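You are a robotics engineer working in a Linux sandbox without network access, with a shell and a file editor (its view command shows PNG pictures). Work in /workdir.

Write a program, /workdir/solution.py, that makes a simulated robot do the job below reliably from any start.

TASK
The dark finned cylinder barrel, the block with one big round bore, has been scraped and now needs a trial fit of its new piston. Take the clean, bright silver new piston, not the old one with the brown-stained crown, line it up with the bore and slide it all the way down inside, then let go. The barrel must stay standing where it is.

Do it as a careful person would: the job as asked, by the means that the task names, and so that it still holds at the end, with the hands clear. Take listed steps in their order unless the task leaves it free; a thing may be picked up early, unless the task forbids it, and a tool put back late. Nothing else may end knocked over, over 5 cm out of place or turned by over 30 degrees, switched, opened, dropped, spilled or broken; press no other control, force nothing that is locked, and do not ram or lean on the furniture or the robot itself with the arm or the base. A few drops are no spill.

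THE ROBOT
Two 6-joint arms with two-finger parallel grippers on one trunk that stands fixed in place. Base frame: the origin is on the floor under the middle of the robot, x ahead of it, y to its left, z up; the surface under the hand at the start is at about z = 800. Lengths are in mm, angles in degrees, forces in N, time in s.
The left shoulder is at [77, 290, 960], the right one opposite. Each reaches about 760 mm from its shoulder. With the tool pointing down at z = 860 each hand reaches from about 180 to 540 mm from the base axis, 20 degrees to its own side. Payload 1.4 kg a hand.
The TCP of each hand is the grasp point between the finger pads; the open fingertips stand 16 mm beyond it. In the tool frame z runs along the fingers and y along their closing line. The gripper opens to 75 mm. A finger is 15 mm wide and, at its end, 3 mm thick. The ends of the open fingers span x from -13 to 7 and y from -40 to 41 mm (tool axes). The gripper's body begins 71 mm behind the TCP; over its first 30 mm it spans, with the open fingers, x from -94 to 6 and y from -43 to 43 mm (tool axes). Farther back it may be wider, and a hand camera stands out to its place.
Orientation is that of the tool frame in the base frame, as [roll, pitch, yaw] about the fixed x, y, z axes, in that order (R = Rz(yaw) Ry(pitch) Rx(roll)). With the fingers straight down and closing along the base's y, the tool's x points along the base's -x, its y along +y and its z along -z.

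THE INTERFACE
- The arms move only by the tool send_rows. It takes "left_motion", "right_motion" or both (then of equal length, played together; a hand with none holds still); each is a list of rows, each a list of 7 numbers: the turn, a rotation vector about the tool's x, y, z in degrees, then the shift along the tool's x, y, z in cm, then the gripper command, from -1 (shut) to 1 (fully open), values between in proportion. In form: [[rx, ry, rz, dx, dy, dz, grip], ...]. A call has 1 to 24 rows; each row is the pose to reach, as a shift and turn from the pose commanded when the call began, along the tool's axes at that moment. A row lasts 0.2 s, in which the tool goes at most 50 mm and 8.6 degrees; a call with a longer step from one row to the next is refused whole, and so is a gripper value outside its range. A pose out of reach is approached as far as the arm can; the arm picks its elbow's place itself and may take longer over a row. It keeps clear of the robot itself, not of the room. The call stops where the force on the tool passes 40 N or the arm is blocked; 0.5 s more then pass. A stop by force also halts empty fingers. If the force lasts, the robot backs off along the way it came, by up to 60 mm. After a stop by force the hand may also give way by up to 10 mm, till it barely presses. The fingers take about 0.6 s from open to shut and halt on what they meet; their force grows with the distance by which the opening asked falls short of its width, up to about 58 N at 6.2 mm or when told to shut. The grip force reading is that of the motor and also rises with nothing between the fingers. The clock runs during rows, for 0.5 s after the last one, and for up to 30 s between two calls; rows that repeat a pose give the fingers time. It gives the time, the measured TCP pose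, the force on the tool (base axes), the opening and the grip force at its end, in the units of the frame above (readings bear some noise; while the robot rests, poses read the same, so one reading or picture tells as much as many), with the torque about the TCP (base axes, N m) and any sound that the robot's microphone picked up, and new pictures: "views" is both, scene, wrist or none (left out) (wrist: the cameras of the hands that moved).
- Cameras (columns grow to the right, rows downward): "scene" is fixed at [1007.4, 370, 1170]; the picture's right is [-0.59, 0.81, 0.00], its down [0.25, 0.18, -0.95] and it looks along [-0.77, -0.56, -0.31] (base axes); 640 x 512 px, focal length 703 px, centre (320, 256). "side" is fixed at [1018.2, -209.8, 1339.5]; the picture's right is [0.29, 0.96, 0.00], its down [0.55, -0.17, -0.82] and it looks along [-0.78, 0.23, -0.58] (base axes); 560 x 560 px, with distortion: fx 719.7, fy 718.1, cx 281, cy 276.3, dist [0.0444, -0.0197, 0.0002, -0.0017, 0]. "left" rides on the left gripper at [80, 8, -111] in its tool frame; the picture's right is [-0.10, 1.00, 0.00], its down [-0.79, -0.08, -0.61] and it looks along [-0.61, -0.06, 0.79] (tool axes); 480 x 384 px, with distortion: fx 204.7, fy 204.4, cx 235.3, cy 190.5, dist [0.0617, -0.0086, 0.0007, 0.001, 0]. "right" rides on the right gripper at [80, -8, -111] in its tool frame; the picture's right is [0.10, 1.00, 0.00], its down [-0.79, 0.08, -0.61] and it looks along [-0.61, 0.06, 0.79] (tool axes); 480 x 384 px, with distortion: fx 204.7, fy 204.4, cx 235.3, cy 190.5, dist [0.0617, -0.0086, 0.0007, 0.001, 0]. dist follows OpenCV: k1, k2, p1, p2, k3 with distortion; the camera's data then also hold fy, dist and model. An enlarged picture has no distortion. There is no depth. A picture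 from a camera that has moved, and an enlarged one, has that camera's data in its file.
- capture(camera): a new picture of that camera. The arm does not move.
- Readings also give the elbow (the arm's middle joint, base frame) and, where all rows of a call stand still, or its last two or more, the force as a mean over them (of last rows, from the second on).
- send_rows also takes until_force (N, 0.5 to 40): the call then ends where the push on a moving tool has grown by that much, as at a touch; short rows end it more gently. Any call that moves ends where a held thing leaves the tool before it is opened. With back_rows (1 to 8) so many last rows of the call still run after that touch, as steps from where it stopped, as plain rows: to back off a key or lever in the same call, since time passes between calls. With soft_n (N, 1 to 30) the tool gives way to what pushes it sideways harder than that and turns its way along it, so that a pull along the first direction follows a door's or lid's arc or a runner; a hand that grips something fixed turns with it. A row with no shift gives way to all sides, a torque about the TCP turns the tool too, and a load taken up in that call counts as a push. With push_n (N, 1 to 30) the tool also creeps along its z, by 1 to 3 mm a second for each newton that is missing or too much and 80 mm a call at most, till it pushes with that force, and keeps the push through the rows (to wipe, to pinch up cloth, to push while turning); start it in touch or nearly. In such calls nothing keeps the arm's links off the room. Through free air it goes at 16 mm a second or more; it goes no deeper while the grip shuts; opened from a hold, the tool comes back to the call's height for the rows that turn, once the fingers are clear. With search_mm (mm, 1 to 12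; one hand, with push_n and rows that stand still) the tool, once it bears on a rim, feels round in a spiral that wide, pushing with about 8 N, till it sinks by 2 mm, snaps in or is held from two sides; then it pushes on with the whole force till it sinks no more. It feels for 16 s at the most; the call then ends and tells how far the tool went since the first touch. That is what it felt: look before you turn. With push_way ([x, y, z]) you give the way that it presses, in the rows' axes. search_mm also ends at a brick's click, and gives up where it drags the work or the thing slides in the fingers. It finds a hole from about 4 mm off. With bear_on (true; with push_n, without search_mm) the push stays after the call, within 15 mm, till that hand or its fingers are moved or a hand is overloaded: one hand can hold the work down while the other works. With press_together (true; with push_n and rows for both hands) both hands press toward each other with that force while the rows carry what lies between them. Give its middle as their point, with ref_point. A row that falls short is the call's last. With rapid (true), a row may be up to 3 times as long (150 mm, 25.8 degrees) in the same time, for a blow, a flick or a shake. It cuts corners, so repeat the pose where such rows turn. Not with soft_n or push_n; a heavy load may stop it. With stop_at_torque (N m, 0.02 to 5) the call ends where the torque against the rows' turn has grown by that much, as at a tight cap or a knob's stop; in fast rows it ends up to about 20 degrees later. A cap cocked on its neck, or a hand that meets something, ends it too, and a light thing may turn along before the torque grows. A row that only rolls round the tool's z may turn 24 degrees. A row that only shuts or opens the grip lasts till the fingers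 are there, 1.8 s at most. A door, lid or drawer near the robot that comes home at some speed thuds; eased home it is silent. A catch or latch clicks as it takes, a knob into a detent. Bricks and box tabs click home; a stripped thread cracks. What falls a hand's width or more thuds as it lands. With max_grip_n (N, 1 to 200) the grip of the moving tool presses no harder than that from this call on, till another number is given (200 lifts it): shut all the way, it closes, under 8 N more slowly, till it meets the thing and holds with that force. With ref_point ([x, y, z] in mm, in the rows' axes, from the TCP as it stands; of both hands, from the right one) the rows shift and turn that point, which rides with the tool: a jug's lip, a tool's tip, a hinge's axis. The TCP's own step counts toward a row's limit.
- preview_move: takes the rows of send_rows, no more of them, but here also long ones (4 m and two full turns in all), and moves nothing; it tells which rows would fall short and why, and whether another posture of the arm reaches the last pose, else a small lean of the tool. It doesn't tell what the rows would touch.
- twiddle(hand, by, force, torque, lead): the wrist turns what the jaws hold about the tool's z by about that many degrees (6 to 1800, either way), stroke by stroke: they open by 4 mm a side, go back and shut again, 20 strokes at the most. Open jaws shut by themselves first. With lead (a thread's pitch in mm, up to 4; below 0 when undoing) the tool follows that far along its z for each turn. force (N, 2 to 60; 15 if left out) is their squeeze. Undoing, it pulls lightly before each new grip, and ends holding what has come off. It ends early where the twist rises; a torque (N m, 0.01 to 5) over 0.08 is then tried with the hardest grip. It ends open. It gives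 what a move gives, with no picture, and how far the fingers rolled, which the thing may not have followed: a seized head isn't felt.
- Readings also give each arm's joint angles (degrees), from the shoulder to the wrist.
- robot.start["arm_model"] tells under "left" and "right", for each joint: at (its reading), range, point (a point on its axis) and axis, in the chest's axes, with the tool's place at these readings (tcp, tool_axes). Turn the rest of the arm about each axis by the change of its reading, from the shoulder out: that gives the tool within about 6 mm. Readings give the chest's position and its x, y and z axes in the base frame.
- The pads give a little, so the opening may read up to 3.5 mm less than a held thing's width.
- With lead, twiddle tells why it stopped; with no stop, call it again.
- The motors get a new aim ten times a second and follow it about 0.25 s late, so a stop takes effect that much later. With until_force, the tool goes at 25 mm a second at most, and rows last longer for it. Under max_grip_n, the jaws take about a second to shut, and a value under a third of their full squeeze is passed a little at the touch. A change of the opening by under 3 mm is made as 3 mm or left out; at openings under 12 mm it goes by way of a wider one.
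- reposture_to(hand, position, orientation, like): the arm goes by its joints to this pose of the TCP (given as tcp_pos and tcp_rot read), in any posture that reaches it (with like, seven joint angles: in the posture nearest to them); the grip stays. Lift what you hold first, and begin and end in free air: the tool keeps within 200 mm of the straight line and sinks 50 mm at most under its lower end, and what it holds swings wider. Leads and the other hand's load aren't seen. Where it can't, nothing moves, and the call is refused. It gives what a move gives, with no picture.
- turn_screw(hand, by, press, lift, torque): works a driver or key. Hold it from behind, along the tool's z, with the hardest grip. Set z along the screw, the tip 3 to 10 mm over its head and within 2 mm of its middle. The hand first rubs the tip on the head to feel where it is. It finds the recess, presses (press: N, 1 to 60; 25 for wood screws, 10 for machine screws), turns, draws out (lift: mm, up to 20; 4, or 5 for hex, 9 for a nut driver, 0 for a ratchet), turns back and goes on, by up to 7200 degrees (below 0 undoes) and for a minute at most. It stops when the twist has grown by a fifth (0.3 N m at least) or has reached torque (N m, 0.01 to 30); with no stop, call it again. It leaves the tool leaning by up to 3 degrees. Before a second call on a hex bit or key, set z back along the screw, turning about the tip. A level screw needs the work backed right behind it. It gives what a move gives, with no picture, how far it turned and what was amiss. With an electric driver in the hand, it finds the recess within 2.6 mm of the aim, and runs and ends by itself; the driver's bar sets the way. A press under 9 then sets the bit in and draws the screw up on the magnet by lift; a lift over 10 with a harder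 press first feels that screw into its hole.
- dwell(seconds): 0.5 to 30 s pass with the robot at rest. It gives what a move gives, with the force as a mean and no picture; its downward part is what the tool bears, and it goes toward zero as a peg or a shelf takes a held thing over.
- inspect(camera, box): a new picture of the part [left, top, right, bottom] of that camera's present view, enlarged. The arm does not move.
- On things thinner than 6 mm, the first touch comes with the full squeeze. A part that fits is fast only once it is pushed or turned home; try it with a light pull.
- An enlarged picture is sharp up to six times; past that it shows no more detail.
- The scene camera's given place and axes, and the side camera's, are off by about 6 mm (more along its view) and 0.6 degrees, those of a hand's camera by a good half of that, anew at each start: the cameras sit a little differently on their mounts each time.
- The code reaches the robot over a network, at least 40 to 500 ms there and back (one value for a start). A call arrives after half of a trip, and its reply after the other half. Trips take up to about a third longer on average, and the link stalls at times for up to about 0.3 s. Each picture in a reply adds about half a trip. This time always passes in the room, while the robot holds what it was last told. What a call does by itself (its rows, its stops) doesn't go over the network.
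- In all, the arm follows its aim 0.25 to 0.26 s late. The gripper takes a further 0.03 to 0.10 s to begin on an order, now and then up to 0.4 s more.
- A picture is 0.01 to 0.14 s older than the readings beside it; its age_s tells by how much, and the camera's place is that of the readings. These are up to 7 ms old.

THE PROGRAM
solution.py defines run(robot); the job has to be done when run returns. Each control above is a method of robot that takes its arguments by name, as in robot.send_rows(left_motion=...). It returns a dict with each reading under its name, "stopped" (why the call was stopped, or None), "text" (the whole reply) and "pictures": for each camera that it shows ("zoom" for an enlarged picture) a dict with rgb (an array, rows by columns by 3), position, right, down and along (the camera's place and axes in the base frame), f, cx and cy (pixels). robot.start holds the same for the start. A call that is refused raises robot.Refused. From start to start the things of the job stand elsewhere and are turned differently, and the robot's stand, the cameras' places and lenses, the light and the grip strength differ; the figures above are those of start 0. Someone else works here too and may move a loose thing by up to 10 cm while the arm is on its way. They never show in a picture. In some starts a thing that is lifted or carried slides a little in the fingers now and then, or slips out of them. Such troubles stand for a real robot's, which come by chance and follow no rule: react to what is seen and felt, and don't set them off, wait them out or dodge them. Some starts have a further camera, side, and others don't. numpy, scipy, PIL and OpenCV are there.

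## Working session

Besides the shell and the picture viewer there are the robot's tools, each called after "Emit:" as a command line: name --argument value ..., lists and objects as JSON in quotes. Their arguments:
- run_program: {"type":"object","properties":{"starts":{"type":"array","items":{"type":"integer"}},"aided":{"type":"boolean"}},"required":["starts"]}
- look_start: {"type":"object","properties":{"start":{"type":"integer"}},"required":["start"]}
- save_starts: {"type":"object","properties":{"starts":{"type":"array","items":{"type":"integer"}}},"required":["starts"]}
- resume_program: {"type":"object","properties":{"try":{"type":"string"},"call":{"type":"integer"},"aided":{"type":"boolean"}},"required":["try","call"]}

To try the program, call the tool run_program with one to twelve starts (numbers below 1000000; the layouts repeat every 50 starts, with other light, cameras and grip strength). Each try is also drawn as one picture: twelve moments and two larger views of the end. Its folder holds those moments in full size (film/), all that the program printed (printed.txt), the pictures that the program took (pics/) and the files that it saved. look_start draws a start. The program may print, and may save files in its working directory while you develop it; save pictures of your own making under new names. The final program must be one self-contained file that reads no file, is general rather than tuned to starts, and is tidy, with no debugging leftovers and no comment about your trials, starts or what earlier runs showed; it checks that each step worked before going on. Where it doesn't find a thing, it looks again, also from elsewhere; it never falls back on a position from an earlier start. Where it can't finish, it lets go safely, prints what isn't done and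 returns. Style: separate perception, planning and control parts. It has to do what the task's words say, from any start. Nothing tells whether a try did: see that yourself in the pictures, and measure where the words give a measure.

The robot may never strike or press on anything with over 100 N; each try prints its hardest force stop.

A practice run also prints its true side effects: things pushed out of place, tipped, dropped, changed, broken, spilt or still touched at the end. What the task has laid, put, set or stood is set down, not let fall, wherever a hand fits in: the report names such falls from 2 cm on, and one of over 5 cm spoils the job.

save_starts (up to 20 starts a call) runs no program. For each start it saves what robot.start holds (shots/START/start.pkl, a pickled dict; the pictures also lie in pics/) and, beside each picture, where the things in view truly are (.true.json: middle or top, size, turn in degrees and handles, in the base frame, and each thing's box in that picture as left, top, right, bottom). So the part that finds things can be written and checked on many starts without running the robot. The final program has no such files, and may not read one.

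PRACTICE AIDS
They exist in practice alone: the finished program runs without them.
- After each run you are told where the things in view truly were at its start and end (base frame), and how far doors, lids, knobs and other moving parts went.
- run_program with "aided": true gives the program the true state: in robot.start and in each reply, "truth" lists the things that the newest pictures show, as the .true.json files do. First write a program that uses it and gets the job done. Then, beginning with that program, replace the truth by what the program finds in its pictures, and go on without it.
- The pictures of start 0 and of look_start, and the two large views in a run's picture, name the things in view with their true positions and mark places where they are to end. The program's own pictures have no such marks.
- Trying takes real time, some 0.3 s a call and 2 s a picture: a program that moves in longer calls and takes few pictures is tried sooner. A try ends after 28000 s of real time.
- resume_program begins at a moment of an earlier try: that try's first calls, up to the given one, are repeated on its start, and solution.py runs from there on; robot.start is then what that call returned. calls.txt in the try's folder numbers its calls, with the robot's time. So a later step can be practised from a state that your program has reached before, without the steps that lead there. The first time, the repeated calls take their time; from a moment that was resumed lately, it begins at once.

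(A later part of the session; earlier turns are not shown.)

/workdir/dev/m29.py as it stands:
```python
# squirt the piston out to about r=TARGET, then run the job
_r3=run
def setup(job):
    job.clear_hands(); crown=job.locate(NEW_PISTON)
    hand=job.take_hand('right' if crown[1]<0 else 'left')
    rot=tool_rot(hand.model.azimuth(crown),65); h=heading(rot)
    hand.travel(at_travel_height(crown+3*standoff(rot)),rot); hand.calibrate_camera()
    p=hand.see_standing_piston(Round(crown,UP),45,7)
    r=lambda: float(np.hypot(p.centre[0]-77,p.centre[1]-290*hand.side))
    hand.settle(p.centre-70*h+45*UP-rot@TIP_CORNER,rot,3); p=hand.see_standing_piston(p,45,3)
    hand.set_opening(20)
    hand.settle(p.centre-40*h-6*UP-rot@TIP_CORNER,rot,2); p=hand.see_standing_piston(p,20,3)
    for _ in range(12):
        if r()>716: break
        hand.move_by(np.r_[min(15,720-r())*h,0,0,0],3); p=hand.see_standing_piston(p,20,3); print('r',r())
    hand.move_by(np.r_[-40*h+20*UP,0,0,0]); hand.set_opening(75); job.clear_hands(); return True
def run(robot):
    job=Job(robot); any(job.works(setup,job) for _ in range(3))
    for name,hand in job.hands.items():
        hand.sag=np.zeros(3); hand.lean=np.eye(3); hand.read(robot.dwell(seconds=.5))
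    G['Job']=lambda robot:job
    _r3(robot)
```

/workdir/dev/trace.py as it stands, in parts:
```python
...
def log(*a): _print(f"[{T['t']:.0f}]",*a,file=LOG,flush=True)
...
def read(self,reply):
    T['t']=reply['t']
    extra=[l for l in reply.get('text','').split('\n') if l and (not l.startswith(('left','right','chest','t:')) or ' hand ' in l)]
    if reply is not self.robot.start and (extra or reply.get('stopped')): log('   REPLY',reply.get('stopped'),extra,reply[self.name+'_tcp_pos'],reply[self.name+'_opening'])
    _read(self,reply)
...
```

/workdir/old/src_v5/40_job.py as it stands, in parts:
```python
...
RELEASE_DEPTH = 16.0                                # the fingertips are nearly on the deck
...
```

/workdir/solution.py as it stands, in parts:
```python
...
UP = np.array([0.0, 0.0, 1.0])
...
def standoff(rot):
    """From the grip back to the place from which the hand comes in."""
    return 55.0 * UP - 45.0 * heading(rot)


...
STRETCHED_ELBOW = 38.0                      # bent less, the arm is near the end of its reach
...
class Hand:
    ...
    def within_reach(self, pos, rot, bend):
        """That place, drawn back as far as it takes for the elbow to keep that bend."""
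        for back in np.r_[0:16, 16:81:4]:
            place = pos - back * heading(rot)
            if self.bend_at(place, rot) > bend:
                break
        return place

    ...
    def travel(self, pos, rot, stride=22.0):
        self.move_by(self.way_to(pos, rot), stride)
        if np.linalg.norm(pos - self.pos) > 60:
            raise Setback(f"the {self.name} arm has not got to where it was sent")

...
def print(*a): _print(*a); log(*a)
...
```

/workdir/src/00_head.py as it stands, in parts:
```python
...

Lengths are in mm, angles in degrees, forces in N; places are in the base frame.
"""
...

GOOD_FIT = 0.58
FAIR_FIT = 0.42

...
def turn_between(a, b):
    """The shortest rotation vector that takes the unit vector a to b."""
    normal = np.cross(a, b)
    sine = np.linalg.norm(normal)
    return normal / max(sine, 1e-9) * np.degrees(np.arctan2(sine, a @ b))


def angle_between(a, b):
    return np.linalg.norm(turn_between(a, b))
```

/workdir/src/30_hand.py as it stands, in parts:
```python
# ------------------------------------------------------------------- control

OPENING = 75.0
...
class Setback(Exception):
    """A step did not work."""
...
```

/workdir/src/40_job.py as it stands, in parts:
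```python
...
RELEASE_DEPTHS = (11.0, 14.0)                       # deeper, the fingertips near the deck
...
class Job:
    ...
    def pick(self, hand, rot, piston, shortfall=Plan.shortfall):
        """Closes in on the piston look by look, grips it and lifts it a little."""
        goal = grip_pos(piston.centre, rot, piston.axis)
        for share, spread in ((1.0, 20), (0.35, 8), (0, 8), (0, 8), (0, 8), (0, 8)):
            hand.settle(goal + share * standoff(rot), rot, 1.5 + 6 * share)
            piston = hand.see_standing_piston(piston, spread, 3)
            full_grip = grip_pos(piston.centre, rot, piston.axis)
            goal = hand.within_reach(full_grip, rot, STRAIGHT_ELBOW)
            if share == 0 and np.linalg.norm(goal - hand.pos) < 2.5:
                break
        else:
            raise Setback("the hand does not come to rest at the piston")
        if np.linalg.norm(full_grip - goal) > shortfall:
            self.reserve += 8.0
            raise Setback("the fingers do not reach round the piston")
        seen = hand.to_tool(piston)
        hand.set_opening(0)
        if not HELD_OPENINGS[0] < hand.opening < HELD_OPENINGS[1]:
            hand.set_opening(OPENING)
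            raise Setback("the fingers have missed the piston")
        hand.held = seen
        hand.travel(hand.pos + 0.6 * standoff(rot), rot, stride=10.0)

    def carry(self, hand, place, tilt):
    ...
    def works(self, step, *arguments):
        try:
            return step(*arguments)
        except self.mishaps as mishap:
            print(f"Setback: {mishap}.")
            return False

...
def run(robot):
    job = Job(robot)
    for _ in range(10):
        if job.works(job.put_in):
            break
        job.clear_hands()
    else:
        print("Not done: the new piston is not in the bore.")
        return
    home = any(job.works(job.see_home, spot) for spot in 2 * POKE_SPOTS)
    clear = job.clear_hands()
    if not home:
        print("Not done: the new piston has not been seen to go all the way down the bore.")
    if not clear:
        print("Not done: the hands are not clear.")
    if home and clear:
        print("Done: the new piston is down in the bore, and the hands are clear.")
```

```bash
cd /workdir && python3 - <<'EOF'
def edit(p,*pairs):
    s=open(p).read()
    for a,b in pairs:
        assert s.count(a)==1,(s.count(a),a)
        s=s.replace(a,b)
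    open(p,'w').write(s)
edit('src/40_job.py',
("        hand.travel(hand.pos + 0.6 * standoff(rot), rot, stride=10.0)\n",
 "        hand.travel(hand.within_reach(hand.pos + 40 * UP, rot, STRETCHED_ELBOW), rot, stride=10.0)\n"),
("    for _ in range(10):\n        if job.works(job.put_in):","    for _ in range(15):\n        if job.works(job.put_in):"))
EOF
awk 'length>100' src/*.py; cat src/*.py dev/trace.py dev/m29.py > solution.py
```

```text
(no output)
```

Emit:
run_program --starts '[28,33,39,55,74,75,76,83]'

```text
start 28: the program ran to its end; ended at 309 s after 149 calls; force stops 0; side effects: none; picture: runs/083_start28/film.png
truly, at the start (base frame, mm): new piston middle [649.0, -181.0, 820.0], turned -13.0 degrees; cylinder bore top [557.0, 53.0, 800.0], turned 65.0 degrees; dowel pin middle [549.0, 18.0, 888.0], turned 35.0 degrees; dowel pin middle [565.0, 88.0, 888.0], turned 35.0 degrees; cylinder barrel middle [553.0, 62.0, 844.0], turned 35.0 degrees
truly, at the end (base frame, mm): new piston middle [557.0, 53.0, 820.0], turned 1.0 degrees; cylinder bore top [557.0, 53.0, 800.0], turned 65.0 degrees
r 586.7315096732807
r 602.2338141392393
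r 616.5751123072199
r 632.8135989358699
r 647.0888760185542
r 662.766320264671
r 677.5027984544532
r 693.1102887099113
r 707.0276831919297
r 720.4143160199584
Done: the new piston is down in the bore, and the hands are clear.

start 33: the program ran to its end; ended at 307 s after 144 calls; force stops 0; side effects: none; picture: runs/083_start33/film.png
truly, at the start (base frame, mm): new piston middle [721.0, -1.0, 820.0], turned -106.0 degrees; cylinder bore top [608.0, 184.0, 800.0], turned 82.0 degrees; dowel pin middle [605.0, 220.0, 888.0], turned 52.0 degrees; dowel pin middle [611.0, 148.0, 888.0], turned 53.0 degrees; cylinder barrel middle [602.0, 191.0, 844.0], turned 52.0 degrees
truly, at the end (base frame, mm): new piston middle [608.0, 184.0, 820.0], turned -80.0 degrees; cylinder bore top [608.0, 184.0, 800.0], turned 82.0 degrees; dowel pin middle [605.0, 220.0, 888.0], turned 52.0 degrees; cylinder barrel middle [602.0, 191.0, 844.0], turned 52.0 degrees
Setback: the piston is not where it was seen.
r 691.8193568163033
r 705.2646350641547
r 720.695882183363
Done: the new piston is down in the bore, and the hands are clear.

start 39: the program ran to its end; ended at 587 s after 311 calls; force stops 0; side effects: none; picture: runs/083_start39/film.png
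truly, at the start (base frame, mm): new piston middle [620.0, -40.0, 820.0], turned -125.0 degrees; cylinder bore top [491.0, 210.0, 800.0], turned -171.0 degrees; dowel pin middle [458.0, 197.0, 888.0], turned 159.0 degrees; cylinder barrel middle [486.0, 202.0, 844.0], turned 159.0 degrees; dowel pin middle [524.0, 223.0, 888.0], turned 159.0 degrees
truly, at the end (base frame, mm): new piston middle [491.0, 210.0, 820.0], turned -90.0 degrees; cylinder bore top [491.0, 210.0, 800.0], turned -170.0 degrees; dowel pin middle [458.0, 196.0, 888.0], turned 160.0 degrees; cylinder barrel middle [486.0, 201.0, 844.0], turned 160.0 degrees; dowel pin middle [524.0, 223.0, 888.0], turned 160.0 degrees
r 599.4631931038165
r 613.7201110477848
r 627.9109357253324
r 643.1942411464615
r 657.2865455990619
r 672.9500539927712
r 687.5410941938792
r 702.7325949851434
r 717.4006500507442
Setback: the fingers do not reach round the piston.
Setback: the hand does not come to rest at the piston.
Setback: the hand does not come to rest at the piston.
Setback: the hand does not come to rest at the piston.
Setback: the fingers have missed the piston.
Done: the new piston is down in the bore, and the hands are clear.

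start 55: the program ran to its end; ended at 241 s after 115 calls; force stops 0; side effects: none; picture: runs/083_start55/film.png
truly, at the start (base frame, mm): new piston middle [716.0, -42.0, 820.0], turned -90.0 degrees; cylinder bore top [528.0, 100.0, 800.0], turned 92.0 degrees; dowel pin middle [519.0, 135.0, 888.0], turned 62.0 degrees; cylinder barrel middle [520.0, 106.0, 844.0], turned 62.0 degrees; dowel pin middle [537.0, 65.0, 888.0], turned 62.0 degrees
truly, at the end (base frame, mm): new piston middle [528.0, 100.0, 820.0], turned -70.0 degrees; cylinder bore top [528.0, 100.0, 800.0], turned 92.0 degrees; dowel pin middle [519.0, 135.0, 888.0], turned 62.0 degrees; cylinder barrel middle [520.0, 106.0, 844.0], turned 62.0 degrees
Setback: the piston is not where it was seen.
r 638.7913723966165
r 651.9940093253389
r 668.3213283453027
r 683.3580742907444
r 699.0785324191296
r 713.6479156125413
r 719.7989490673631
Done: the new piston is down in the bore, and the hands are clear.

start 74: the program ran to its end; ended at 322 s after 164 calls; force stops 0; side effects: none; picture: runs/083_start74/film.png
truly, at the start (base frame, mm): new piston middle [719.0, -67.0, 820.0], turned 18.0 degrees; cylinder bore top [643.0, 74.0, 800.0], turned -69.0 degrees; dowel pin middle [623.0, 104.0, 888.0], turned -99.0 degrees; cylinder barrel middle [652.0, 70.0, 844.0], turned -99.0 degrees; dowel pin middle [663.0, 44.0, 888.0], turned -99.0 degrees
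truly, at the end (base frame, mm): new piston middle [643.0, 74.0, 820.0], turned 42.0 degrees; cylinder bore top [643.0, 74.0, 800.0], turned -69.0 degrees
Setback: the piston is not where it was seen.
r 621.0101928763778
r 634.8477719983172
r 649.0468830147756
r 664.721727025065
r 679.1885112191076
r 694.311696181142
r 710.3485960219382
r 719.147543970366
Done: the new piston is down in the bore, and the hands are clear.

start 75: the program ran to its end; ended at 257 s after 113 calls; force stops 0; side effects: none; picture: runs/083_start75/film.png
truly, at the start (base frame, mm): new piston middle [718.0, -50.0, 820.0], turned -115.0 degrees; cylinder bore top [490.0, 131.0, 800.0], turned 177.0 degrees; dowel pin middle [455.0, 125.0, 888.0], turned 147.0 degrees; cylinder barrel middle [483.0, 124.0, 844.0], turned 147.0 degrees; dowel pin middle [525.0, 136.0, 888.0], turned 147.0 degrees
truly, at the end (base frame, mm): new piston middle [490.0, 131.0, 820.0], turned -93.0 degrees; cylinder bore top [490.0, 131.0, 800.0], turned 177.0 degrees; dowel pin middle [455.0, 125.0, 888.0], turned 147.0 degrees; cylinder barrel middle [483.0, 124.0, 844.0], turned 147.0 degrees; dowel pin middle [525.0, 136.0, 888.0], turned 147.0 degrees
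r 687.7948208079524
r 700.9353415045857
r 717.2275628189192
Done: the new piston is down in the bore, and the hands are clear.

start 76: the program ran to its end; ended at 264 s after 144 calls; force stops 0; side effects: none; picture: runs/083_start76/film.png
truly, at the start (base frame, mm): new piston middle [684.0, -51.0, 820.0], turned -45.0 degrees; cylinder bore top [630.0, 56.0, 800.0], turned 35.0 degrees; dowel pin middle [606.0, 29.0, 888.0], turned 5.0 degrees; cylinder barrel middle [631.0, 66.0, 844.0], turned 5.0 degrees; dowel pin middle [654.0, 82.0, 888.0], turned 5.0 degrees
truly, at the end (base frame, mm): new piston middle [630.0, 56.0, 820.0], turned -62.0 degrees; cylinder bore top [630.0, 56.0, 800.0], turned 35.0 degrees
r 652.7411644936459
r 665.4323277266666
r 677.6316603560884
r 677.9408128703304
r 678.3990220495084
r 678.2288150043529
r 679.3153103144082
r 683.412748263894
r 692.3095947428739
r 690.2823017300584
r 690.014472544026
r 689.9683617132877
Setback: the piston has slipped out of the fingers.
Setback: the piston has slipped out of the fingers.
Done: the new piston is down in the bore, and the hands are clear.

start 83: the program ran to its end; ended at 246 s after 106 calls; force stops 0; side effects: none; picture: runs/083_start83/film.png
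truly, at the start (base frame, mm): new piston middle [721.0, -1.0, 820.0], turned -106.0 degrees; dowel pin middle [605.0, 220.0, 888.0], turned 52.0 degrees; dowel pin middle [611.0, 148.0, 888.0], turned 53.0 degrees; cylinder barrel middle [602.0, 191.0, 844.0], turned 52.0 degrees
truly, at the end (base frame, mm): new piston middle [608.0, 184.0, 820.0], turned -87.0 degrees; cylinder bore top [608.0, 184.0, 800.0], turned 82.0 degrees; dowel pin middle [605.0, 220.0, 888.0], turned 52.0 degrees; cylinder barrel middle [602.0, 191.0, 844.0], turned 52.0 degrees
r 705.1679867707047
r 719.1083087003346
Done: the new piston is down in the bore, and the hands are clear.
```

```bash
cd /workdir && sed -n '/r 717/,$p' runs/083_start39/log.txt | grep -v "lean\|bore#\|fingers \[" | cut -c1-175 | head -130
```

```text
[64] r 717.4006500507442
[68] opening 75 -> 74.5 at [657.6  -17.8  852.42]
[68]   reach short 0.0 off [   0.     0.  -132.6] bend 75 0.01s
[71]   TRAVEL miss 6.2 [ 2.3 -1.  -5.7] bend 59
[77]   TRAVEL miss 14.8 [-2.   1.7 14.5] bend 108
[79] LOCATED the barrel's bore [491.65 198.4  888.  ]
[79] LOCATED the new piston [727.29   5.83 838.  ]
[79] PLAN Plan(hand='left', tilt=62, azimuth=np.float64(-23.797536593936034), cost=np.float64(100.9686243523555), relay=None, shortfall=1.5) [727.29   5.83 838.  ] [491.65 198
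[94]   TRAVEL miss 4.5 [1.1 1.9 3.9] bend 58
[100]   reach short 4.0 off [-42.1  14.9  55.9] bend 57 0.04s
[102]   reach short 7.0 off [-11.7   7.7  22.1] bend 43 0.07s
[111]   reach short 13.0 off [ 4.4  1.1 -6.7] bend 18 0.11s
[120]   reach short 14.0 off [0.8 1.1 1.7] bend 25 0.11s
[120] Setback: the fingers do not reach round the piston.
[120]   reach short 44.0 off [  40.3  -17.7 -142.8] bend 25 0.17s
[125]   TRAVEL miss 18.7 [ -4.1   1.1 -18.2] bend 43
[130]   TRAVEL miss 13.9 [ 2.3 -1.7 13.6] bend 110
[130] LOCATED the barrel's bore [491.68 198.38 888.  ]
[130] LOCATED the new piston [727.29   5.83 838.  ]
[130] PLAN Plan(hand='left', tilt=65, azimuth=np.float64(-23.797347667939945), cost=np.float64(70.76389951848816), relay=array([687.29,   5.83, 800.  ]), shortfall=7.5) [727.2
[142]   TRAVEL miss 8.7 [1.  2.9 8.1] bend 53
[147]   reach short 0.0 off [-47.5  16.4  56.2] bend 63 0.00s
[152]   reach short 0.0 off [-12.2   8.5  21.3] bend 46 0.00s
[157]   reach short 2.0 off [ 0.   4.3 -4.5] bend 27 0.02s
[165]   reach short 5.0 off [-2.7 -1.6  2.7] bend 25 0.03s
[173]   reach short 4.0 off [ 1.  -0.5  6.9] bend 22 0.03s
[176]   reach short 6.0 off [ 2.6 -0.3  0. ] bend 21 0.04s
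[176] Setback: the hand does not come to rest at the piston.
[176]   reach short 40.0 off [  36.6  -16.1 -141.4] bend 21 0.16s
[182]   TRAVEL miss 26.2 [ -4.2   3.7 -25.6] bend 43
[182]   reach short 4.0 off [  3.7  -1.6 -25.6] bend 43 0.01s
[183]   TRAVEL miss 7.8 [ 2.3 -0.8  7.4] bend 37
[189]   TRAVEL miss 10.7 [ 0.3 -1.3 10.6] bend 110
[189] LOCATED the barrel's bore [491.7  198.36 888.  ]
[189] LOCATED the new piston [727.28   5.84 838.  ]
[189] PLAN Plan(hand='left', tilt=65, azimuth=np.float64(-23.797109897906214), cost=np.float64(70.75013134333608), relay=array([687.28,   5.84, 800.  ]), shortfall=7.5) [727.2
[202]   TRAVEL miss 6.1 [-2.3  3.6  4.4] bend 54
[207]   reach short 0.0 off [-46.2  15.8  58. ] bend 62 0.01s
[212]   reach short 0.0 off [-14.    8.2  18.7] bend 46 0.00s
[218]   reach short 1.0 off [-3.2  4.4 -4.2] bend 30 0.01s
[225]   reach short 5.0 off [1.1 0.4 4.6] bend 22 0.04s
[232]   reach short 5.0 off [0.1 0.2 2.7] bend 25 0.04s
[238]   reach short 0.0 off [-0.2 -0.4 -5.5] bend 18 0.00s
[238] Setback: the hand does not come to rest at the piston.
[238]   reach short 44.0 off [  40.2  -17.9 -147. ] bend 18 0.16s
[243]   TRAVEL miss 33.6 [ -5.3   1.4 -33.2] bend 44
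[243]   reach short 6.0 off [  5.5  -2.4 -33.2] bend 44 0.02s
[244]   TRAVEL miss 6.2 [ 3.3 -0.9  5.2] bend 36
[250]   TRAVEL miss 12.9 [-0.1 -1.1 12.8] bend 109
[250] LOCATED the barrel's bore [491.67 198.39 888.  ]
[250] LOCATED the new piston [727.28   5.84 838.  ]
[250] PLAN Plan(hand='left', tilt=65, azimuth=np.float64(-23.797150121490407), cost=np.float64(70.75097813567106), relay=array([687.28,   5.84, 800.  ]), shortfall=7.5) [727.2
[262]   TRAVEL miss 9.1 [-0.3  2.5  8.7] bend 53
[267]   reach short 0.0 off [-46.8  15.5  56.9] bend 63 0.01s
[270]   reach short 0.0 off [-13.5   8.7  20.7] bend 46 0.01s
[276]   reach short 2.0 off [-0.4  3.3 -3.5] bend 27 0.01s
[282]   reach short 7.0 off [-0.4  1.7 -4.9] bend 23 0.05s
[290]   reach short 4.0 off [ 0.6 -0.9  4.2] bend 21 0.03s
[299]   reach short 4.0 off [ 0.4 -1.5 -4.7] bend 18 0.03s
[299] Setback: the hand does not come to rest at the piston.
[299]   reach short 44.0 off [  40.2  -17.8 -146.2] bend 18 0.22s
[304]   TRAVEL miss 18.0 [ -0.3   1.  -17.9] bend 43
[310]   TRAVEL miss 20.3 [ 1.  -1.9 20.2] bend 108
[310] LOCATED the barrel's bore [491.65 198.4  888.  ]
[310] LOCATED the new piston [727.16   5.88 838.  ]
[310] PLAN Plan(hand='left', tilt=65, azimuth=np.float64(-23.797912444696394), cost=np.float64(70.59031065800895), relay=array([687.16,   5.88, 800.  ]), shortfall=7.5) [727.1
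[321]   TRAVEL miss 6.6 [-1.5  3.7  5.3] bend 54
[327]   reach short 0.0 off [-43.6  14.   59.6] bend 62 0.01s
[330]   reach short 0.0 off [-13.2   8.9  21.1] bend 46 0.01s
[336]   reach short 1.0 off [-1.1  3.6 -2.4] bend 31 0.01s
[342]   reach short 6.0 off [0.7 0.6 1.6] bend 24 0.05s
[348] opening 0 -> 0.0 at [731.4   12.6  862.26]
[349] opening 75.0 -> 74.8 at [728.5   13.7  853.36]
[349] Setback: the fingers have missed the piston.
[349]   reach short 36.0 off [  33.   -14.4 -131.6] bend 25 0.17s
[352]   TRAVEL miss 14.6 [  0.4   1.5 -14.5] bend 38
[358]   TRAVEL miss 14.6 [-0.5 -2.2 14.5] bend 109
[358] LOCATED the barrel's bore [491.7  198.37 888.  ]
[358] LOCATED the new piston [726.83   5.02 838.  ]
[358] PLAN Plan(hand='left', tilt=65, azimuth=np.float64(-23.870510524917492), cost=np.float64(70.65697761282186), relay=array([686.83,   5.02, 800.  ]), shortfall=7.5) [726.8
[370]   TRAVEL miss 4.9 [-1.3  1.   4.7] bend 54
[375]   reach short 0.0 off [-44.3  17.6  60.3] bend 62 0.00s
[378]   reach short 0.0 off [-14.7   8.   18.8] bend 47 0.01s
[382]   reach short 1.0 off [-1.5  2.2 -1.4] bend 30 0.01s
[390]   reach short 3.0 off [0.7 1.6 3.1] bend 18 0.02s
[396]   reach short 5.0 off [2.1 0.3 1. ] bend 18 0.04s
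[399] opening 0 -> 48.6 at [727.7   12.9  840.11]
[399]   reach short 14.0 off [ 12.8  -5.7 -40. ] bend 22 0.08s
[402]   TRAVEL miss 2.5 [-0.8  0.4  2.3] bend 39
[408] MOVE to [ 0.  0. 25.] t0.0 F0.0 w0 -> [-0.5  0.9 21.5] [ 0.5 -0.1] bend 62
[408]   held True [-4.9  0.1 14.8] [-51.9  -0.1] q0.45 open 48.6
[416] MOVE to [ 0.  0. 10.] t0.0 F0.0 w0 -> [ 0.5 -1.1 17.4] [-0.8  0.1] bend 65
[418] MOVE to [0. 0. 3.] t0.0 F0.3 w0 -> [-0.3  0.3  1.1] [0.3 0.1] bend 64
[421] MOVE to [-0.  -0.  -1.9] t0.0 F0.3 w0 -> [-0.3  0.5 -0.8] [-0.1 -0.1] bend 65
[424] MOVE to [-0.  -0.  -3.8] t0.0 F0.3 w0 -> [ 1.6 -0.1 -0.4] [-0.3 -0. ] bend 64
[425] opening 75.0 -> 75.1 at [674.7   10.6  840.41]
[425]   reach short 0.0 off [   0.     0.  -144.6] bend 64 0.00s
[428]   TRAVEL miss 11.3 [  1.8  -0.5 -11.2] bend 47
[433]   TRAVEL miss 12.6 [-4.3 -1.3 11.8] bend 110
[433] LOCATED the barrel's bore [491.67 198.39 888.  ]
[433] LOCATED the new piston [682.38  -2.7  838.  ]
[433] PLAN Plan(hand='right', tilt=60, azimuth=np.float64(25.538699796132832), cost=np.float64(38.883200959136644), relay=None, shortfall=1.5) [682.38  -2.7  838.  ] [491.67 1
[448]   TRAVEL miss 5.8 [-0.3 -3.7  4.4] bend 76
[455]   reach short 0.0 off [-39.  -17.7  54.4] bend 75 0.00s
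[463]   reach short 0.0 off [-14.3  -4.6  19.8] bend 65 0.01s
[465]   reach short 0.0 off [-0.5  2.5  0.7] bend 58 0.00s
[474]   reach short 0.0 off [0.1 0.4 0.5] bend 57 0.00s
[477] opening 0 -> 49.0 at [676.7    0.9  836.51]
[477]   reach short 0.0 off [  0.   0. -40.] bend 56 0.00s
[479]   TRAVEL miss 32.0 [ -5.7  -2.8 -31.4] bend 53
[479]   reach short 20.0 off [  18.     8.7 -139.9] bend 53 0.11s
[482]   TRAVEL miss 12.9 [ 3.9  0.4 12.3] bend 35
[482]   held True [-3.8 -0.   6.3] [-49.7   0.2] q0.55 open 49.0
[491]   TRAVEL miss 9.7 [ 0.2 -4.6  8.5] bend 47
[499]   held True [-3.5 -0.1  6.1] [-49.6   0.2] q0.69 open 49.0
[503] MOVE to [-3.  0. 30.] t3.0 F0.0 w0 -> [-1.8  0.9 32.9] [ 2.7 -0. ] bend 49
[508]   held True [-3.6 -0.   6.1] [-49.6   0.2] q0.61 open 49.0
[511] MOVE to [-3.  0. 17.] t3.0 F0.0 w0 -> [-4.8  0.4 22.3] [ 2.6 -0. ] bend 54
[522]   held True [-3.7  0.   6.2] [-49.7   0.2] q0.57 open 49.0
[522]   follow#79 [492.  209.2 887.6] [0. 0.] q0.72 moved [-0.6  0.8 -0.4]
[528] MOVE to [-3.  0.  9.] t3.0 F0.0 w0 -> [-3.7 -0.8  7.4] [3.1 0.1] bend 55
[528]   held True [-3.6  0.   6.2] [-49.7   0.2] q0.51 open 49.0
[528]   follow#82 [491.8 210.7 889. ] [-0.  0.] q0.58 moved [-0.2  1.4  1.4]
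[535] MOVE to [-3.  0.  8.] t3.0 F0.0 w0 -> [-1.8  0.1  6.8] [ 3.2 -0. ] bend 53
[542]   held True [-3.6  0.   6.2] [-49.7   0.2] q0.53 open 49.0
[542]   follow#85 [492.2 209.3 888. ] [-0.  0.] q0.67 moved [ 0.4 -1.4 -0.9]
[547] MOVE to [-3.  0.  8.] t3.0 F0.0 w0 -> [-3.6  0.3  7. ] [3.1 0.1] bend 55
[547]   held True [-3.6  0.   6.2] [-49.7   0.3] q0.58 open 49.0
[547]   follow#88 [492.3 210.  889.3] [-0.  0.] q0.58 moved [0.  0.7 1.3]
[553] MOVE to [-3.  0.  0.] t3.2 F0.9 w0 -> [-4.5 -2.  -1.6] [ 3.6 -0. ] bend 55
```

```bash
cd /workdir && cat src/*.py > solution.py && python3 - <<'EOF'
import ast,re
s=open('solution.py').read(); t=ast.parse(s)
names=set()
for n in ast.walk(t):
    if isinstance(n,(ast.FunctionDef,ast.ClassDef)): names.add(n.name)
    if isinstance(n,ast.Name) and isinstance(n.ctx,ast.Store): names.add(n.id)
    if isinstance(n,ast.Attribute) and isinstance(n.ctx,ast.Store): names.add(n.attr)
    if isinstance(n,ast.arg): names.add(n.arg)
    if isinstance(n,ast.alias): names.add(n.asname or n.name)
for k in sorted(names):
    c=len(re.findall(r'\b'+re.escape(k)+r'\b',s))
    if c<2: print('unused',k)
print(len(s.split('\n')),max(map(len,s.split('\n'))))
EOF
python3 -m pyflakes solution.py 2>&1 | head; grep -n -i "start\b\|trial\|debug\|open(" solution.py | head -20; sed -n '/^SETTLING/,$p' solution.py
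```

```text
unused angle_between
1349 100
python3.13: No module named pyflakes
1:"""Trial fit of the new piston in the cylinder barrel.
165:    def arc(start, end, depth, radius=PISTON_RADIUS):
166:        count = max(3, int(abs(end - start) * radius * density))
167:        return piston.points(eye, np.linspace(start, end, count), depth, radius)
197:            for start, end in FINGER_EDGES:
198:                count = max(3, int(1.5 * density * np.linalg.norm(np.subtract(end, start))))
199:                edge = (np.linspace(start, end, count) + [0, opening / 2, 0]) * [1, side, 1]
595:    def __init__(self, start, name):
596:        model = start["arm_model"][name]
597:        chest, axes = np.array(start["chest position"]), np.array(start["chest axes"])
766:        self.view = View(robot.start["pictures"][name])
789:        self.model = ArmModel(robot.start, name)
793:        self.read(robot.start)
795:        camera = View(robot.start["pictures"][name])
1174:                        if name in robot.start["pictures"]]
SETTLING = np.linspace(2.0, 0.5, 10)                # tremors: to come to rest in free air,
TOUCHING = np.r_[np.full(5, 1.3), 0.9, 0.6]         # to land on something,
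RUBBING = np.r_[np.full(12, 1.2), 0.85, 0.55]       # and to work the skirt into the mouth
LANDING = np.array([-3.0, 0.0, 0.0])                # here the skirt's low edge dips in
BEYOND = np.array([2.5, 0.0, 0.0])                  # this holds it against the far wall
LEAST_HOLD = 6.0                                    # in a shallower grip the piston swivels
ENTERED_DEPTH = 2.5
GUIDED_DEPTH = 9.0                                  # from here on the bore keeps it upright
RELEASE_DEPTHS = (11.0, 14.0)                       # deeper, the fingertips near the deck
ROCKINGS = ((0, 0, 0), (0, 2, 0), (1.5, 0, 1.5), (0, -3, 0), (-2, 0, -3))
POKE_SPOTS = [np.array([x, y, 0.0]) for x, y in ((13, 0), (8, 10), (8, -10), (0, 0), (16, 0))]
POKE_DEPTH = 37.0                                   # the fingers reach no deeper


class Guide:
    """Fine moves of the held piston's foot round a target.

    Offsets are (ahead, left, up) as the fingers point; a tilt leans the crown ahead.
    """

    def __init__(self, hand, target):
        self.hand, self.target = hand, target
        ahead = heading(hand.rot)
        self.frame = np.array([ahead, np.cross(UP, ahead), UP])
        hand.tremble_by(hand.lag, SETTLING)
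        self.lag = hand.lag

    @property
    def piston(self):
        return self.hand.from_tool(self.hand.held)

    @property
    def offset(self):
        return self.frame @ (self.piston.foot - self.target)

    def move(self, offset, tilt, strengths, load=0.0, swing=(0, 0, 0)):
        """`load` presses the piston down there; `swing` turns it to and fro on the way."""
        hand, piston = self.hand, self.piston
        axis = unit(UP + np.tan(np.radians(tilt)) * self.frame[0])
        move = hand.turn_about(piston.foot, turn_between(piston.axis, axis))
        move[:3] += (offset - self.offset) @ self.frame
        hand.tremble_by(move + self.lag + hand.give(-load * UP), strengths,
                        hand.turn_about(piston.foot, swing @ self.frame))

    def hover(self, offset, tilt):
        """A move in free air, which also shows how far the arm lags here."""
        self.move(offset, tilt, SETTLING)
        self.lag = (self.lag + 2 * self.hand.lag) / 3

    def set_down(self):
        self.hover(25 * UP, 0)
        self.hand.see_held()
        self.hover(10 * UP, 0)
        for _ in range(8):
            height = self.offset[2]
            self.move(min(height - 3, 3) * UP, 0, TOUCHING, load=0.3)
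            if height < 8 and height - self.offset[2] < 1.0:
                return


class Fitting(Guide):
    """Works the held piston into the bore, whose mouth is the target."""

    @property
    def depth(self):
        return -self.offset[2]

    def both_in_view(self, margin):
        """A close-up of piston and bore, and the piston in it."""
        crown = self.piston.centre
        view = self.hand.close_up((crown + self.target) / 2 - 4 * UP,
                                  np.linalg.norm(crown - self.target) + 45 + 2 * margin)
        piston = self.hand.see_held(view)
        if piston is None:
            raise Setback("the piston cannot be made out in the fingers")
        if self.hand.hold < LEAST_HOLD:
            raise Setback("the piston has slid too far down in the fingers")
        return view, piston

    def sight_bore(self, spread, sway):
        """Finds the bore, from higher up if the piston hides it, and levels the hand by it."""
        for rise, quality in ((0, GOOD_FIT), (25, GOOD_FIT), (25, FAIR_FIT)):
            if rise:
                self.hover(self.offset + [10, 0, rise], ENTRY_TILT)
            view, piston = self.both_in_view(spread + rise / 2)
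            bore = find_bore(view, Round(self.target, UP), spread + rise / 2, sway, piston)
            if bore.quality > quality:
                self.target = self.hand.level_by(bore, DECK_Z).centre
                return
        raise Setback("the bore is not where it was seen")

    def line_up(self):
        """Brings the skirt, slightly tilted, to just over its landing place."""
        self.hover(LANDING + (HOVER_GAP + 8) * UP, ENTRY_TILT)
        self.sight_bore(8, 3)
        for gap, tolerance in ((HOVER_GAP - 5, 0.0), (9, 1.5), (8, 2.0), (8, 2.5), (8, 3.0)):
            self.hover(LANDING + gap * UP, ENTRY_TILT)
            view, piston = self.both_in_view(3)
            bore = follow_bore(view, Round(self.target, UP), piston)
            if bore.quality > FAIR_FIT:
                self.target = bore.centre
                if np.linalg.norm((self.offset - LANDING)[:2]) < tolerance:
                    return True
        return False

    def enter(self):
        """Dips the skirt's low edge into the mouth and wrings it along to the far wall."""
        self.move(LANDING, ENTRY_TILT + 0.2, TOUCHING, load=0.9)
        for stroke in range(6):
            if self.depth > ENTERED_DEPTH:
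                break
            on_far_rim = self.offset[0] > 0.8
            self.move(LANDING if on_far_rim else BEYOND, ENTRY_TILT - (0 if on_far_rim else 0.7),
                      RUBBING, load=min(1.3 + 0.2 * stroke, 2.0), swing=4 * (-1) ** stroke * UP)
        return self.depth > ENTERED_DEPTH

    def slide(self):
        """Sets the piston upright and slides it down as far as the fingers can follow.

        Where it binds it is rocked free, since a harder push would wedge it.
        """
        stalls = 0
        while self.depth < RELEASE_DEPTHS[1] and stalls < len(ROCKINGS):
            depth = self.depth
            self.move(-(depth + 2) * UP, 0, RUBBING if stalls else TOUCHING,
                      load=0.5 + 0.15 * stalls, swing=ROCKINGS[stalls])
            stalls += self.depth - depth < 1.0
        return self.depth > RELEASE_DEPTHS[0]

    def withdraw(self):
        """Says whether the piston has come out; a harder pull would lift the barrel with it."""
        for swing in ROCKINGS:
            self.move(self.offset * [1, 1, 0] + 12 * UP, 0, RUBBING, swing=swing)
            if self.depth < -2:
                return True
        return False

    def insert(self):
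        """Ends with the piston in the bore, ready to be let go."""
        self.sight_bore(45, 5)
        for _ in range(5):
            if (self.line_up() and self.enter() and self.slide()) or not self.withdraw():
                self.hand.tremble_by(self.lag, TOUCHING / 2)
                return
        raise Setback("the piston does not go into the bore")


class Poking(Guide):
    """Pushes down a piston that hangs in the bore; the shut fingertips stand in for its foot."""

    def __init__(self, hand, mouth):
        axis = UP @ hand.rot
        self.fingertips = Round(TIP_CORNER + PISTON_HEIGHT * axis, axis)
        super().__init__(hand, mouth)

    @property
    def piston(self):
        return self.hand.from_tool(self.fingertips)

    def push(self, spot):
        self.hover(spot + 36 * UP, 0)
        stalls = 0
        while self.offset[2] > -POKE_DEPTH and stalls < 3:
            height = self.offset[2]
            self.move(spot + (height - 8) * UP, 0, RUBBING, load=0.3 + 0.8 * stalls)
            stalls += height - self.offset[2] < 2.0
        self.move(spot + 30 * UP, 0, RUBBING)


class Job:
    """The steps of the job. A step says whether it has worked, or raises a Setback."""

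    def __init__(self, robot):
        self.mishaps = (Setback, robot.Refused)
        self.hands = {name: Hand(robot, name) for name in ("left", "right")}
        self.cameras = [FixedCamera(robot, name) for name in ("side", "scene")
                        if name in robot.start["pictures"]]
        self.reserve = 5.0      # how far past the piston a hand must reach
        self.stand = None       # where a held piston can be stood on the bench
        self.mouth = None       # where the bore was last seen from close by

    def locate(self, sought):
        """Looks with the fixed cameras, then with each hand's from over the bench's edge."""
        for camera in self.cameras:
            found = sought.seek(camera, 2)
            if found is not None:
                return sought.grounded(found, camera.view.eye)
        for hand in self.hands.values():
            self.take_hand(hand.name).travel(np.array([330.0, hand.side * 130.0, 1030.0]),
                                             tool_rot(-10 * hand.side, 35))
            found = sought.seek(hand, 7, rises=(-30.0, 0.0, 30.0))
            if found is not None:
                return hand.level_by(found, sought.height).centre
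        return None

    def take_hand(self, name):
        """That hand, raised, with the other out of its way."""
        for hand in self.hands.values():
            if hand.name != name:
                hand.park()
        self.hands[name].rise()
        return self.hands[name]

    def approach(self, crown, bore):
        """Brings a hand near the piston, planning anew till its camera agrees on the place."""
        models = {name: hand.model for name, hand in self.hands.items()}
        for _ in range(3):
            plan = plan_job(models, crown, bore, self.cameras[0].view, self.reserve)
            if np.isinf(plan.cost):
                raise Setback("the piston or the barrel is out of reach")
            self.hands[plan.hand].calibrate_camera()
            hand = self.take_hand(plan.hand)
            hand.travel(*plan.lookout(crown))
            hand.calibrate_camera()
            piston = hand.see_standing_piston(Round(crown, UP), 45, 7)
            if np.linalg.norm(flat(piston.centre - crown)) < 25:
                return plan, hand, piston
            crown = flat(piston.centre) + CROWN_Z * UP
        raise Setback("the piston's place is in doubt")

    def pick(self, hand, rot, piston, shortfall=Plan.shortfall):
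        """Closes in on the piston look by look, grips it and lifts it a little."""
        goal = grip_pos(piston.centre, rot, piston.axis)
        for share, spread in ((1.0, 20), (0.35, 8), (0, 8), (0, 8), (0, 8), (0, 8)):
            hand.settle(goal + share * standoff(rot), rot, 1.5 + 6 * share)
            piston = hand.see_standing_piston(piston, spread, 3)
            full_grip = grip_pos(piston.centre, rot, piston.axis)
            goal = hand.within_reach(full_grip, rot, STRAIGHT_ELBOW)
            if share == 0 and np.linalg.norm(goal - hand.pos) < 2.5:
                break
        else:
            raise Setback("the hand does not come to rest at the piston")
        if np.linalg.norm(full_grip - goal) > shortfall:
            self.reserve += 8.0
            raise Setback("the fingers do not reach round the piston")
        seen = hand.to_tool(piston)
        hand.set_opening(0)
        if not HELD_OPENINGS[0] < hand.opening < HELD_OPENINGS[1]:
            hand.set_opening(OPENING)
            raise Setback("the fingers have missed the piston")
        hand.held = seen
        hand.travel(hand.within_reach(hand.pos + 40 * UP, rot, STRETCHED_ELBOW), rot, stride=10.0)

    def carry(self, hand, place, tilt):
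        """Takes the piston, with that tilt, to high over a place."""
        hand.rise()
        hand.see_held()
        rot = tool_rot(hand.model.azimuth(place), 0)
        ahead = -rot[:, 0]
        swing = turn_between(heading(hand.rot), ahead)
        rot = turn_matrix(swing) @ hand.rot
        axis = unit(UP + np.tan(np.radians(tilt)) * ahead)
        rot = turn_matrix(turn_between(rot @ hand.held.axis, axis)) @ rot
        hand.travel(at_travel_height(place - rot @ hand.held.foot), rot, stride=18.0)

    def stand_piston(self, hand, spot):
        if np.linalg.norm(hand.from_tool(hand.held).foot - spot) > 60:
            self.carry(hand, spot, 0)
        Guide(hand, spot).set_down()

    def fit_piston(self, hand, bore):
        """Slides the piston in and lets go."""
        self.carry(hand, bore, ENTRY_TILT)
        fitting = Fitting(hand, bore)
        try:
            fitting.insert()
        except Slip as slip:
            print(f"Setback: {slip}.")
            return self.follow_slip(hand, fitting.target)
        finally:
            self.mouth = fitting.target
        hand.set_opening(RELEASE_OPENING)
        return True

    def follow_slip(self, hand, mouth):
        """Says whether a lost piston has gone into the bore; picks it up if it lies on the rim."""
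        hand.rise()
        hand.set_opening(OPENING)
        piston = find_piston_on(hand.close_up(mouth, 140), mouth)
        if piston.quality < FAIR_FIT or piston.foot[2] < DECK_Z - GUIDED_DEPTH:
            return self.locate(NEW_PISTON) is None
        self.stand = relay_spots(self.cameras[0].view, mouth)[0]
        self.pick(hand, turn_matrix(turn_between(UP, piston.axis) / 2) @ hand.rot, piston)
        return False

    def put_in(self):
        """One go at taking the new piston to the bore."""
        if any(hand.held is not None for hand in self.hands.values()):
            raise Setback("the piston has not been put down")
        bore, crown = self.locate(BORE), self.locate(NEW_PISTON)
        if bore is None or crown is None:
            raise Setback(f"{(BORE if bore is None else NEW_PISTON).name} is nowhere to be seen")
        plan, hand, piston = self.approach(crown, bore)
        self.stand = piston.foot if plan.relay is None else plan.relay
        if plan.relay is None and grip_depth(plan.rot) < GRIP_DEPTH:
            self.stand = relay_spots(self.cameras[0].view, bore)[0]
        self.pick(hand, plan.rot, piston, plan.shortfall)
        return plan.relay is None and self.fit_piston(hand, bore)

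    def see_home(self, spot):
        """Looks down the bore. A piston that hangs there is pushed at that spot of its crown."""
        hand = self.take_hand("left" if self.mouth[1] > 0 else "right")
        hand.travel(*peering_pose(hand.model, self.mouth))
        hand.calibrate_camera()
        self.mouth, clear = hand.see_bore(self.mouth)
        if not clear:
            hand.set_opening(0)
            rot = poking_rot(hand.model, self.mouth)
            hand.travel(hand.within_reach(at_travel_height(self.mouth), rot, STRETCHED_ELBOW), rot)
            Poking(hand, hand.see_bore(self.mouth)[0]).push(spot)
        return clear

    def let_go(self):
        """Stands a held piston on the bench and takes both hands out of the way."""
        for hand in self.hands.values():
            if hand.held is not None:
                self.stand_piston(hand, self.stand)
                hand.set_opening(OPENING)
            hand.park()
            if hand.grip < 1:
                hand.set_opening(OPENING)
        return True

    def works(self, step, *arguments):
        try:
            return step(*arguments)
        except self.mishaps as mishap:
            print(f"Setback: {mishap}.")
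            return False

    def clear_hands(self):
        return any(self.works(self.let_go) for _ in range(3))


def run(robot):
    job = Job(robot)
    for _ in range(15):
        if job.works(job.put_in):
            break
        job.clear_hands()
    else:
        print("Not done: the new piston is not in the bore.")
        return
    home = any(job.works(job.see_home, spot) for spot in 2 * POKE_SPOTS)
    clear = job.clear_hands()
    if not home:
        print("Not done: the new piston has not been seen to go all the way down the bore.")
    if not clear:
        print("Not done: the hands are not clear.")
    if home and clear:
        print("Done: the new piston is down in the bore, and the hands are clear.")
```

```bash
cd /workdir && python3 - <<'EOF'
import glob,re,numpy as np
rows=[];grips=0
for f in sorted(glob.glob('runs/0[4-9]*/log.txt')):
    L=open(f).read()
    if 'FORCED' in L: continue
    t0=None;bore=None
    for l in L.split('\n'):
        m=re.match(r'\[(\d+)\]',l)
        if not m: continue
        t=int(m.group(1))
        b=re.search(r"LOCATED the barrel's bore \[(.*?)\]",l)
        if b: bore=np.array(b.group(1).split(),float)
        if re.search(r'opening 0 -> [45]\d',l): t0=t
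        if 'held thing left' in l:
            p=np.array(re.findall(r'\[([^\[\]]*)\] [\d.]+$',l)[0].split(','),float)
            rows.append((t-t0,round(p[2]),round(np.linalg.norm((p-bore)[:2])),f.split('/')[1]))
for r in sorted(rows): print(r)
EOF
```

```text
(2, 848, 251, '082_start239')
(2, 854, 293, '082_start238')
(2, 855, 228, '082_start239')
(2, 862, 213, '079_start209')
(2, 864, 207, '079_start209')
(2, 866, 216, '082_start245')
(2, 920, 224, '050_start46')
(2, 922, 240, '062_start42')
(2, 932, 215, '046_start34')
(2, 950, 209, '046_start34')
(3, 858, 225, '082_start245')
(3, 858, 287, '082_start238')
(3, 859, 242, '077_start119')
(3, 861, 277, '081_start228')
(3, 865, 239, '078_start104')
(3, 867, 209, '079_start202')
(3, 867, 270, '080_start216')
(3, 870, 206, '065_start19')
(3, 872, 203, '082_start245')
(3, 884, 120, '083_start76')
(3, 918, 216, '062_start31')
(3, 936, 167, '045_start24')
(3, 942, 226, '050_start37')
(3, 948, 110, '062_start26')
(3, 952, 196, '050_start42')
(3, 967, 226, '050_start46')
(4, 909, 209, '065_start19')
(4, 936, 139, '046_start31')
(4, 945, 199, '045_start24')
(4, 983, 234, '050_start37')
(5, 929, 337, '081_start232')
(5, 938, 233, '081_start228')
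(5, 939, 114, '083_start76')
(5, 941, 221, '080_start223')
(5, 964, 227, '080_start216')
(5, 966, 186, '079_start209')
(5, 974, 228, '077_start119')
(5, 978, 242, '080_start216')
(5, 983, 222, '079_start209')
(5, 987, 184, '082_start242')
(5, 987, 231, '082_start237')
(5, 995, 140, '081_start224')
(19, 985, 139, '060_start24')
(22, 901, 199, '046_start34')
(215, 1040, 494, '065_start38')
```

```bash
cd /workdir && python3 - <<'EOF'
def edit(p,*pairs):
    s=open(p).read()
    for a,b in pairs:
        assert s.count(a)==1,(s.count(a),a)
        s=s.replace(a,b)
    open(p,'w').write(s)
edit('src/00_head.py',
('''def angle_between(a, b):
    return np.linalg.norm(turn_between(a, b))


''',''),
('''Lengths are in mm, angles''','''Perception fits the outlines of piston, bore and fingertips to the pictures. Planning picks the
hand and the lean of its fingers. Control grips the piston, lines it up under the hand's camera,
works it into the bore, lets go, and looks whether it has gone down.

Lengths are in mm, angles'''),
('''GOOD_FIT = 0.58
''','''# How well an outline must agree with a picture's edges, from 0 to 1.
GOOD_FIT = 0.58
'''))
edit('src/30_hand.py',
("# ------------------------------------------------------------------- control\n","# ------------------------------------------------- control: arms and cameras\n"))
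edit('src/40_job.py',
("SETTLING = np.linspace","# ------------------------------------------------------- control: fine moves\n\nSETTLING = np.linspace"),
("ENTERED_DEPTH = 2.5\n","ENTERED_DEPTH = 2.5                                 # the skirt is past the rim\n"),
("RELEASE_DEPTHS = (11.0, 14.0)                       # deeper, the fingertips near the deck\n",
 "LEAST_RELEASE_DEPTH = 11.0\nRELEASE_DEPTH = 14.0                                # the fingertips are nearly on the deck\n"),
("self.depth < RELEASE_DEPTHS[1]","self.depth < RELEASE_DEPTH"),
("self.depth > RELEASE_DEPTHS[0]","self.depth > LEAST_RELEASE_DEPTH"),
("ROCKINGS = ((0, 0, 0), (0, 2, 0), (1.5, 0, 1.5), (0, -3, 0), (-2, 0, -3))\n",
 "\n# Turns that free a binding piston, and places on a hanging one's crown, each tried in order.\nROCKINGS = ((0, 0, 0), (0, 2, 0), (1.5, 0, 1.5), (0, -3, 0), (-2, 0, -3))\n"),
("class Job:\n","# ------------------------------------------------ control: the steps of the job\n\nclass Job:\n"),
('''    """The steps of the job. A step says whether it has worked, or raises a Setback."""''','''    """Each step says whether it has worked, or raises a Setback."""'''),
("def run(robot):\n    job = Job(robot)\n    for _ in range(15):","def run(robot):\n    job = Job(robot)\n    for _ in range(ATTEMPTS):"),
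("# ------------------------------------------------ control: the steps of the job\n\n","# --------------------------------------------- control: the steps of the job\n\nATTEMPTS = 15\n\n\n"),
)
EOF
cat src/*.py > solution.py; python3 -c "
import ast;s=open('solution.py').read();ast.parse(s);print(len(s.split('\n')),max(map(len,s.split('\n'))))
exec(s)"; grep -n "^# ---" solution.py; sed -n 1,45p solution.py; tail -c 200 solution.py | cat -A | tail -3; md5sum solution.py
python3 -c "
import random;random.seed(20261225);print([random.randrange(1000,1000000) for _ in range(24)])"
```

```text
1360 100
66:# ---------------------------------------------------------------- perception
539:# ------------------------------------------------------------------ planning
743:# ------------------------------------------------- control: arms and cameras
999:# ------------------------------------------------------- control: fine moves
1173:# --------------------------------------------- control: the steps of the job
"""Trial fit of the new piston in the cylinder barrel.

Perception fits the outlines of piston, bore and fingertips to the pictures. Planning picks the
hand and the lean of its fingers. Control grips the piston, lines it up under the hand's camera,
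works it into the bore, lets go, and looks whether it has gone down.

Lengths are in mm, angles in degrees, forces in N; places are in the base frame.
"""
import copy
from dataclasses import dataclass
from typing import Callable

import cv2
import numpy as np
from scipy.ndimage import uniform_filter1d
from scipy.spatial.transform import Rotation

UP = np.array([0.0, 0.0, 1.0])

BENCH_Z = 800.0
PISTON_RADIUS = 25.15
CROWN_RADIUS = 24.75
PISTON_HEIGHT = 38.0            # crown's edge to skirt's end
NOTCH_DEPTH = 32.05             # crown's edge to the notches in the skirt
RING_DEPTHS = (4.0, 7.45, 11.45)
BORE_RADIUS = 25.0
BARREL_HEIGHT = 88.0
CROWN_Z = BENCH_Z + PISTON_HEIGHT
DECK_Z = BENCH_Z + BARREL_HEIGHT
WORK_X, WORK_Y = (330.0, 820.0), (-380.0, 380.0)    # the part of the bench that is searched

# A fingertip's outline in tool axes, y counted from the pad's face.
FINGER_EDGES = (((5.3, 6.5, -4.0), (5.3, 3.3, 15.0)),
                ((5.3, 2.8, 16.0), (5.3, 0.8, 16.0)),
                ((3.0, 0.0, 15.8), (-3.8, 0.0, 14.4)),
                ((-4.5, 0.0, 14.0), (-14.0, 0.0, 5.0)))

# How well an outline must agree with a picture's edges, from 0 to 1.
GOOD_FIT = 0.58
FAIR_FIT = 0.42


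def unit(v):
    return v / np.linalg.norm(v, axis=-1, keepdims=True)

        print("Not done: the hands are not clear.")$
    if home and clear:$
        print("Done: the new piston is down in the bore, and the hands are clear.")$
64625e54846d55cb870960cd63671df6  solution.py
[935679, 413889, 978334, 934720, 786490, 95169, 272309, 801522, 179845, 322872, 178304, 670579, 84188, 367173, 615041, 268242, 660337, 1800, 442809, 473696, 829412, 428811, 977990, 96173]
```

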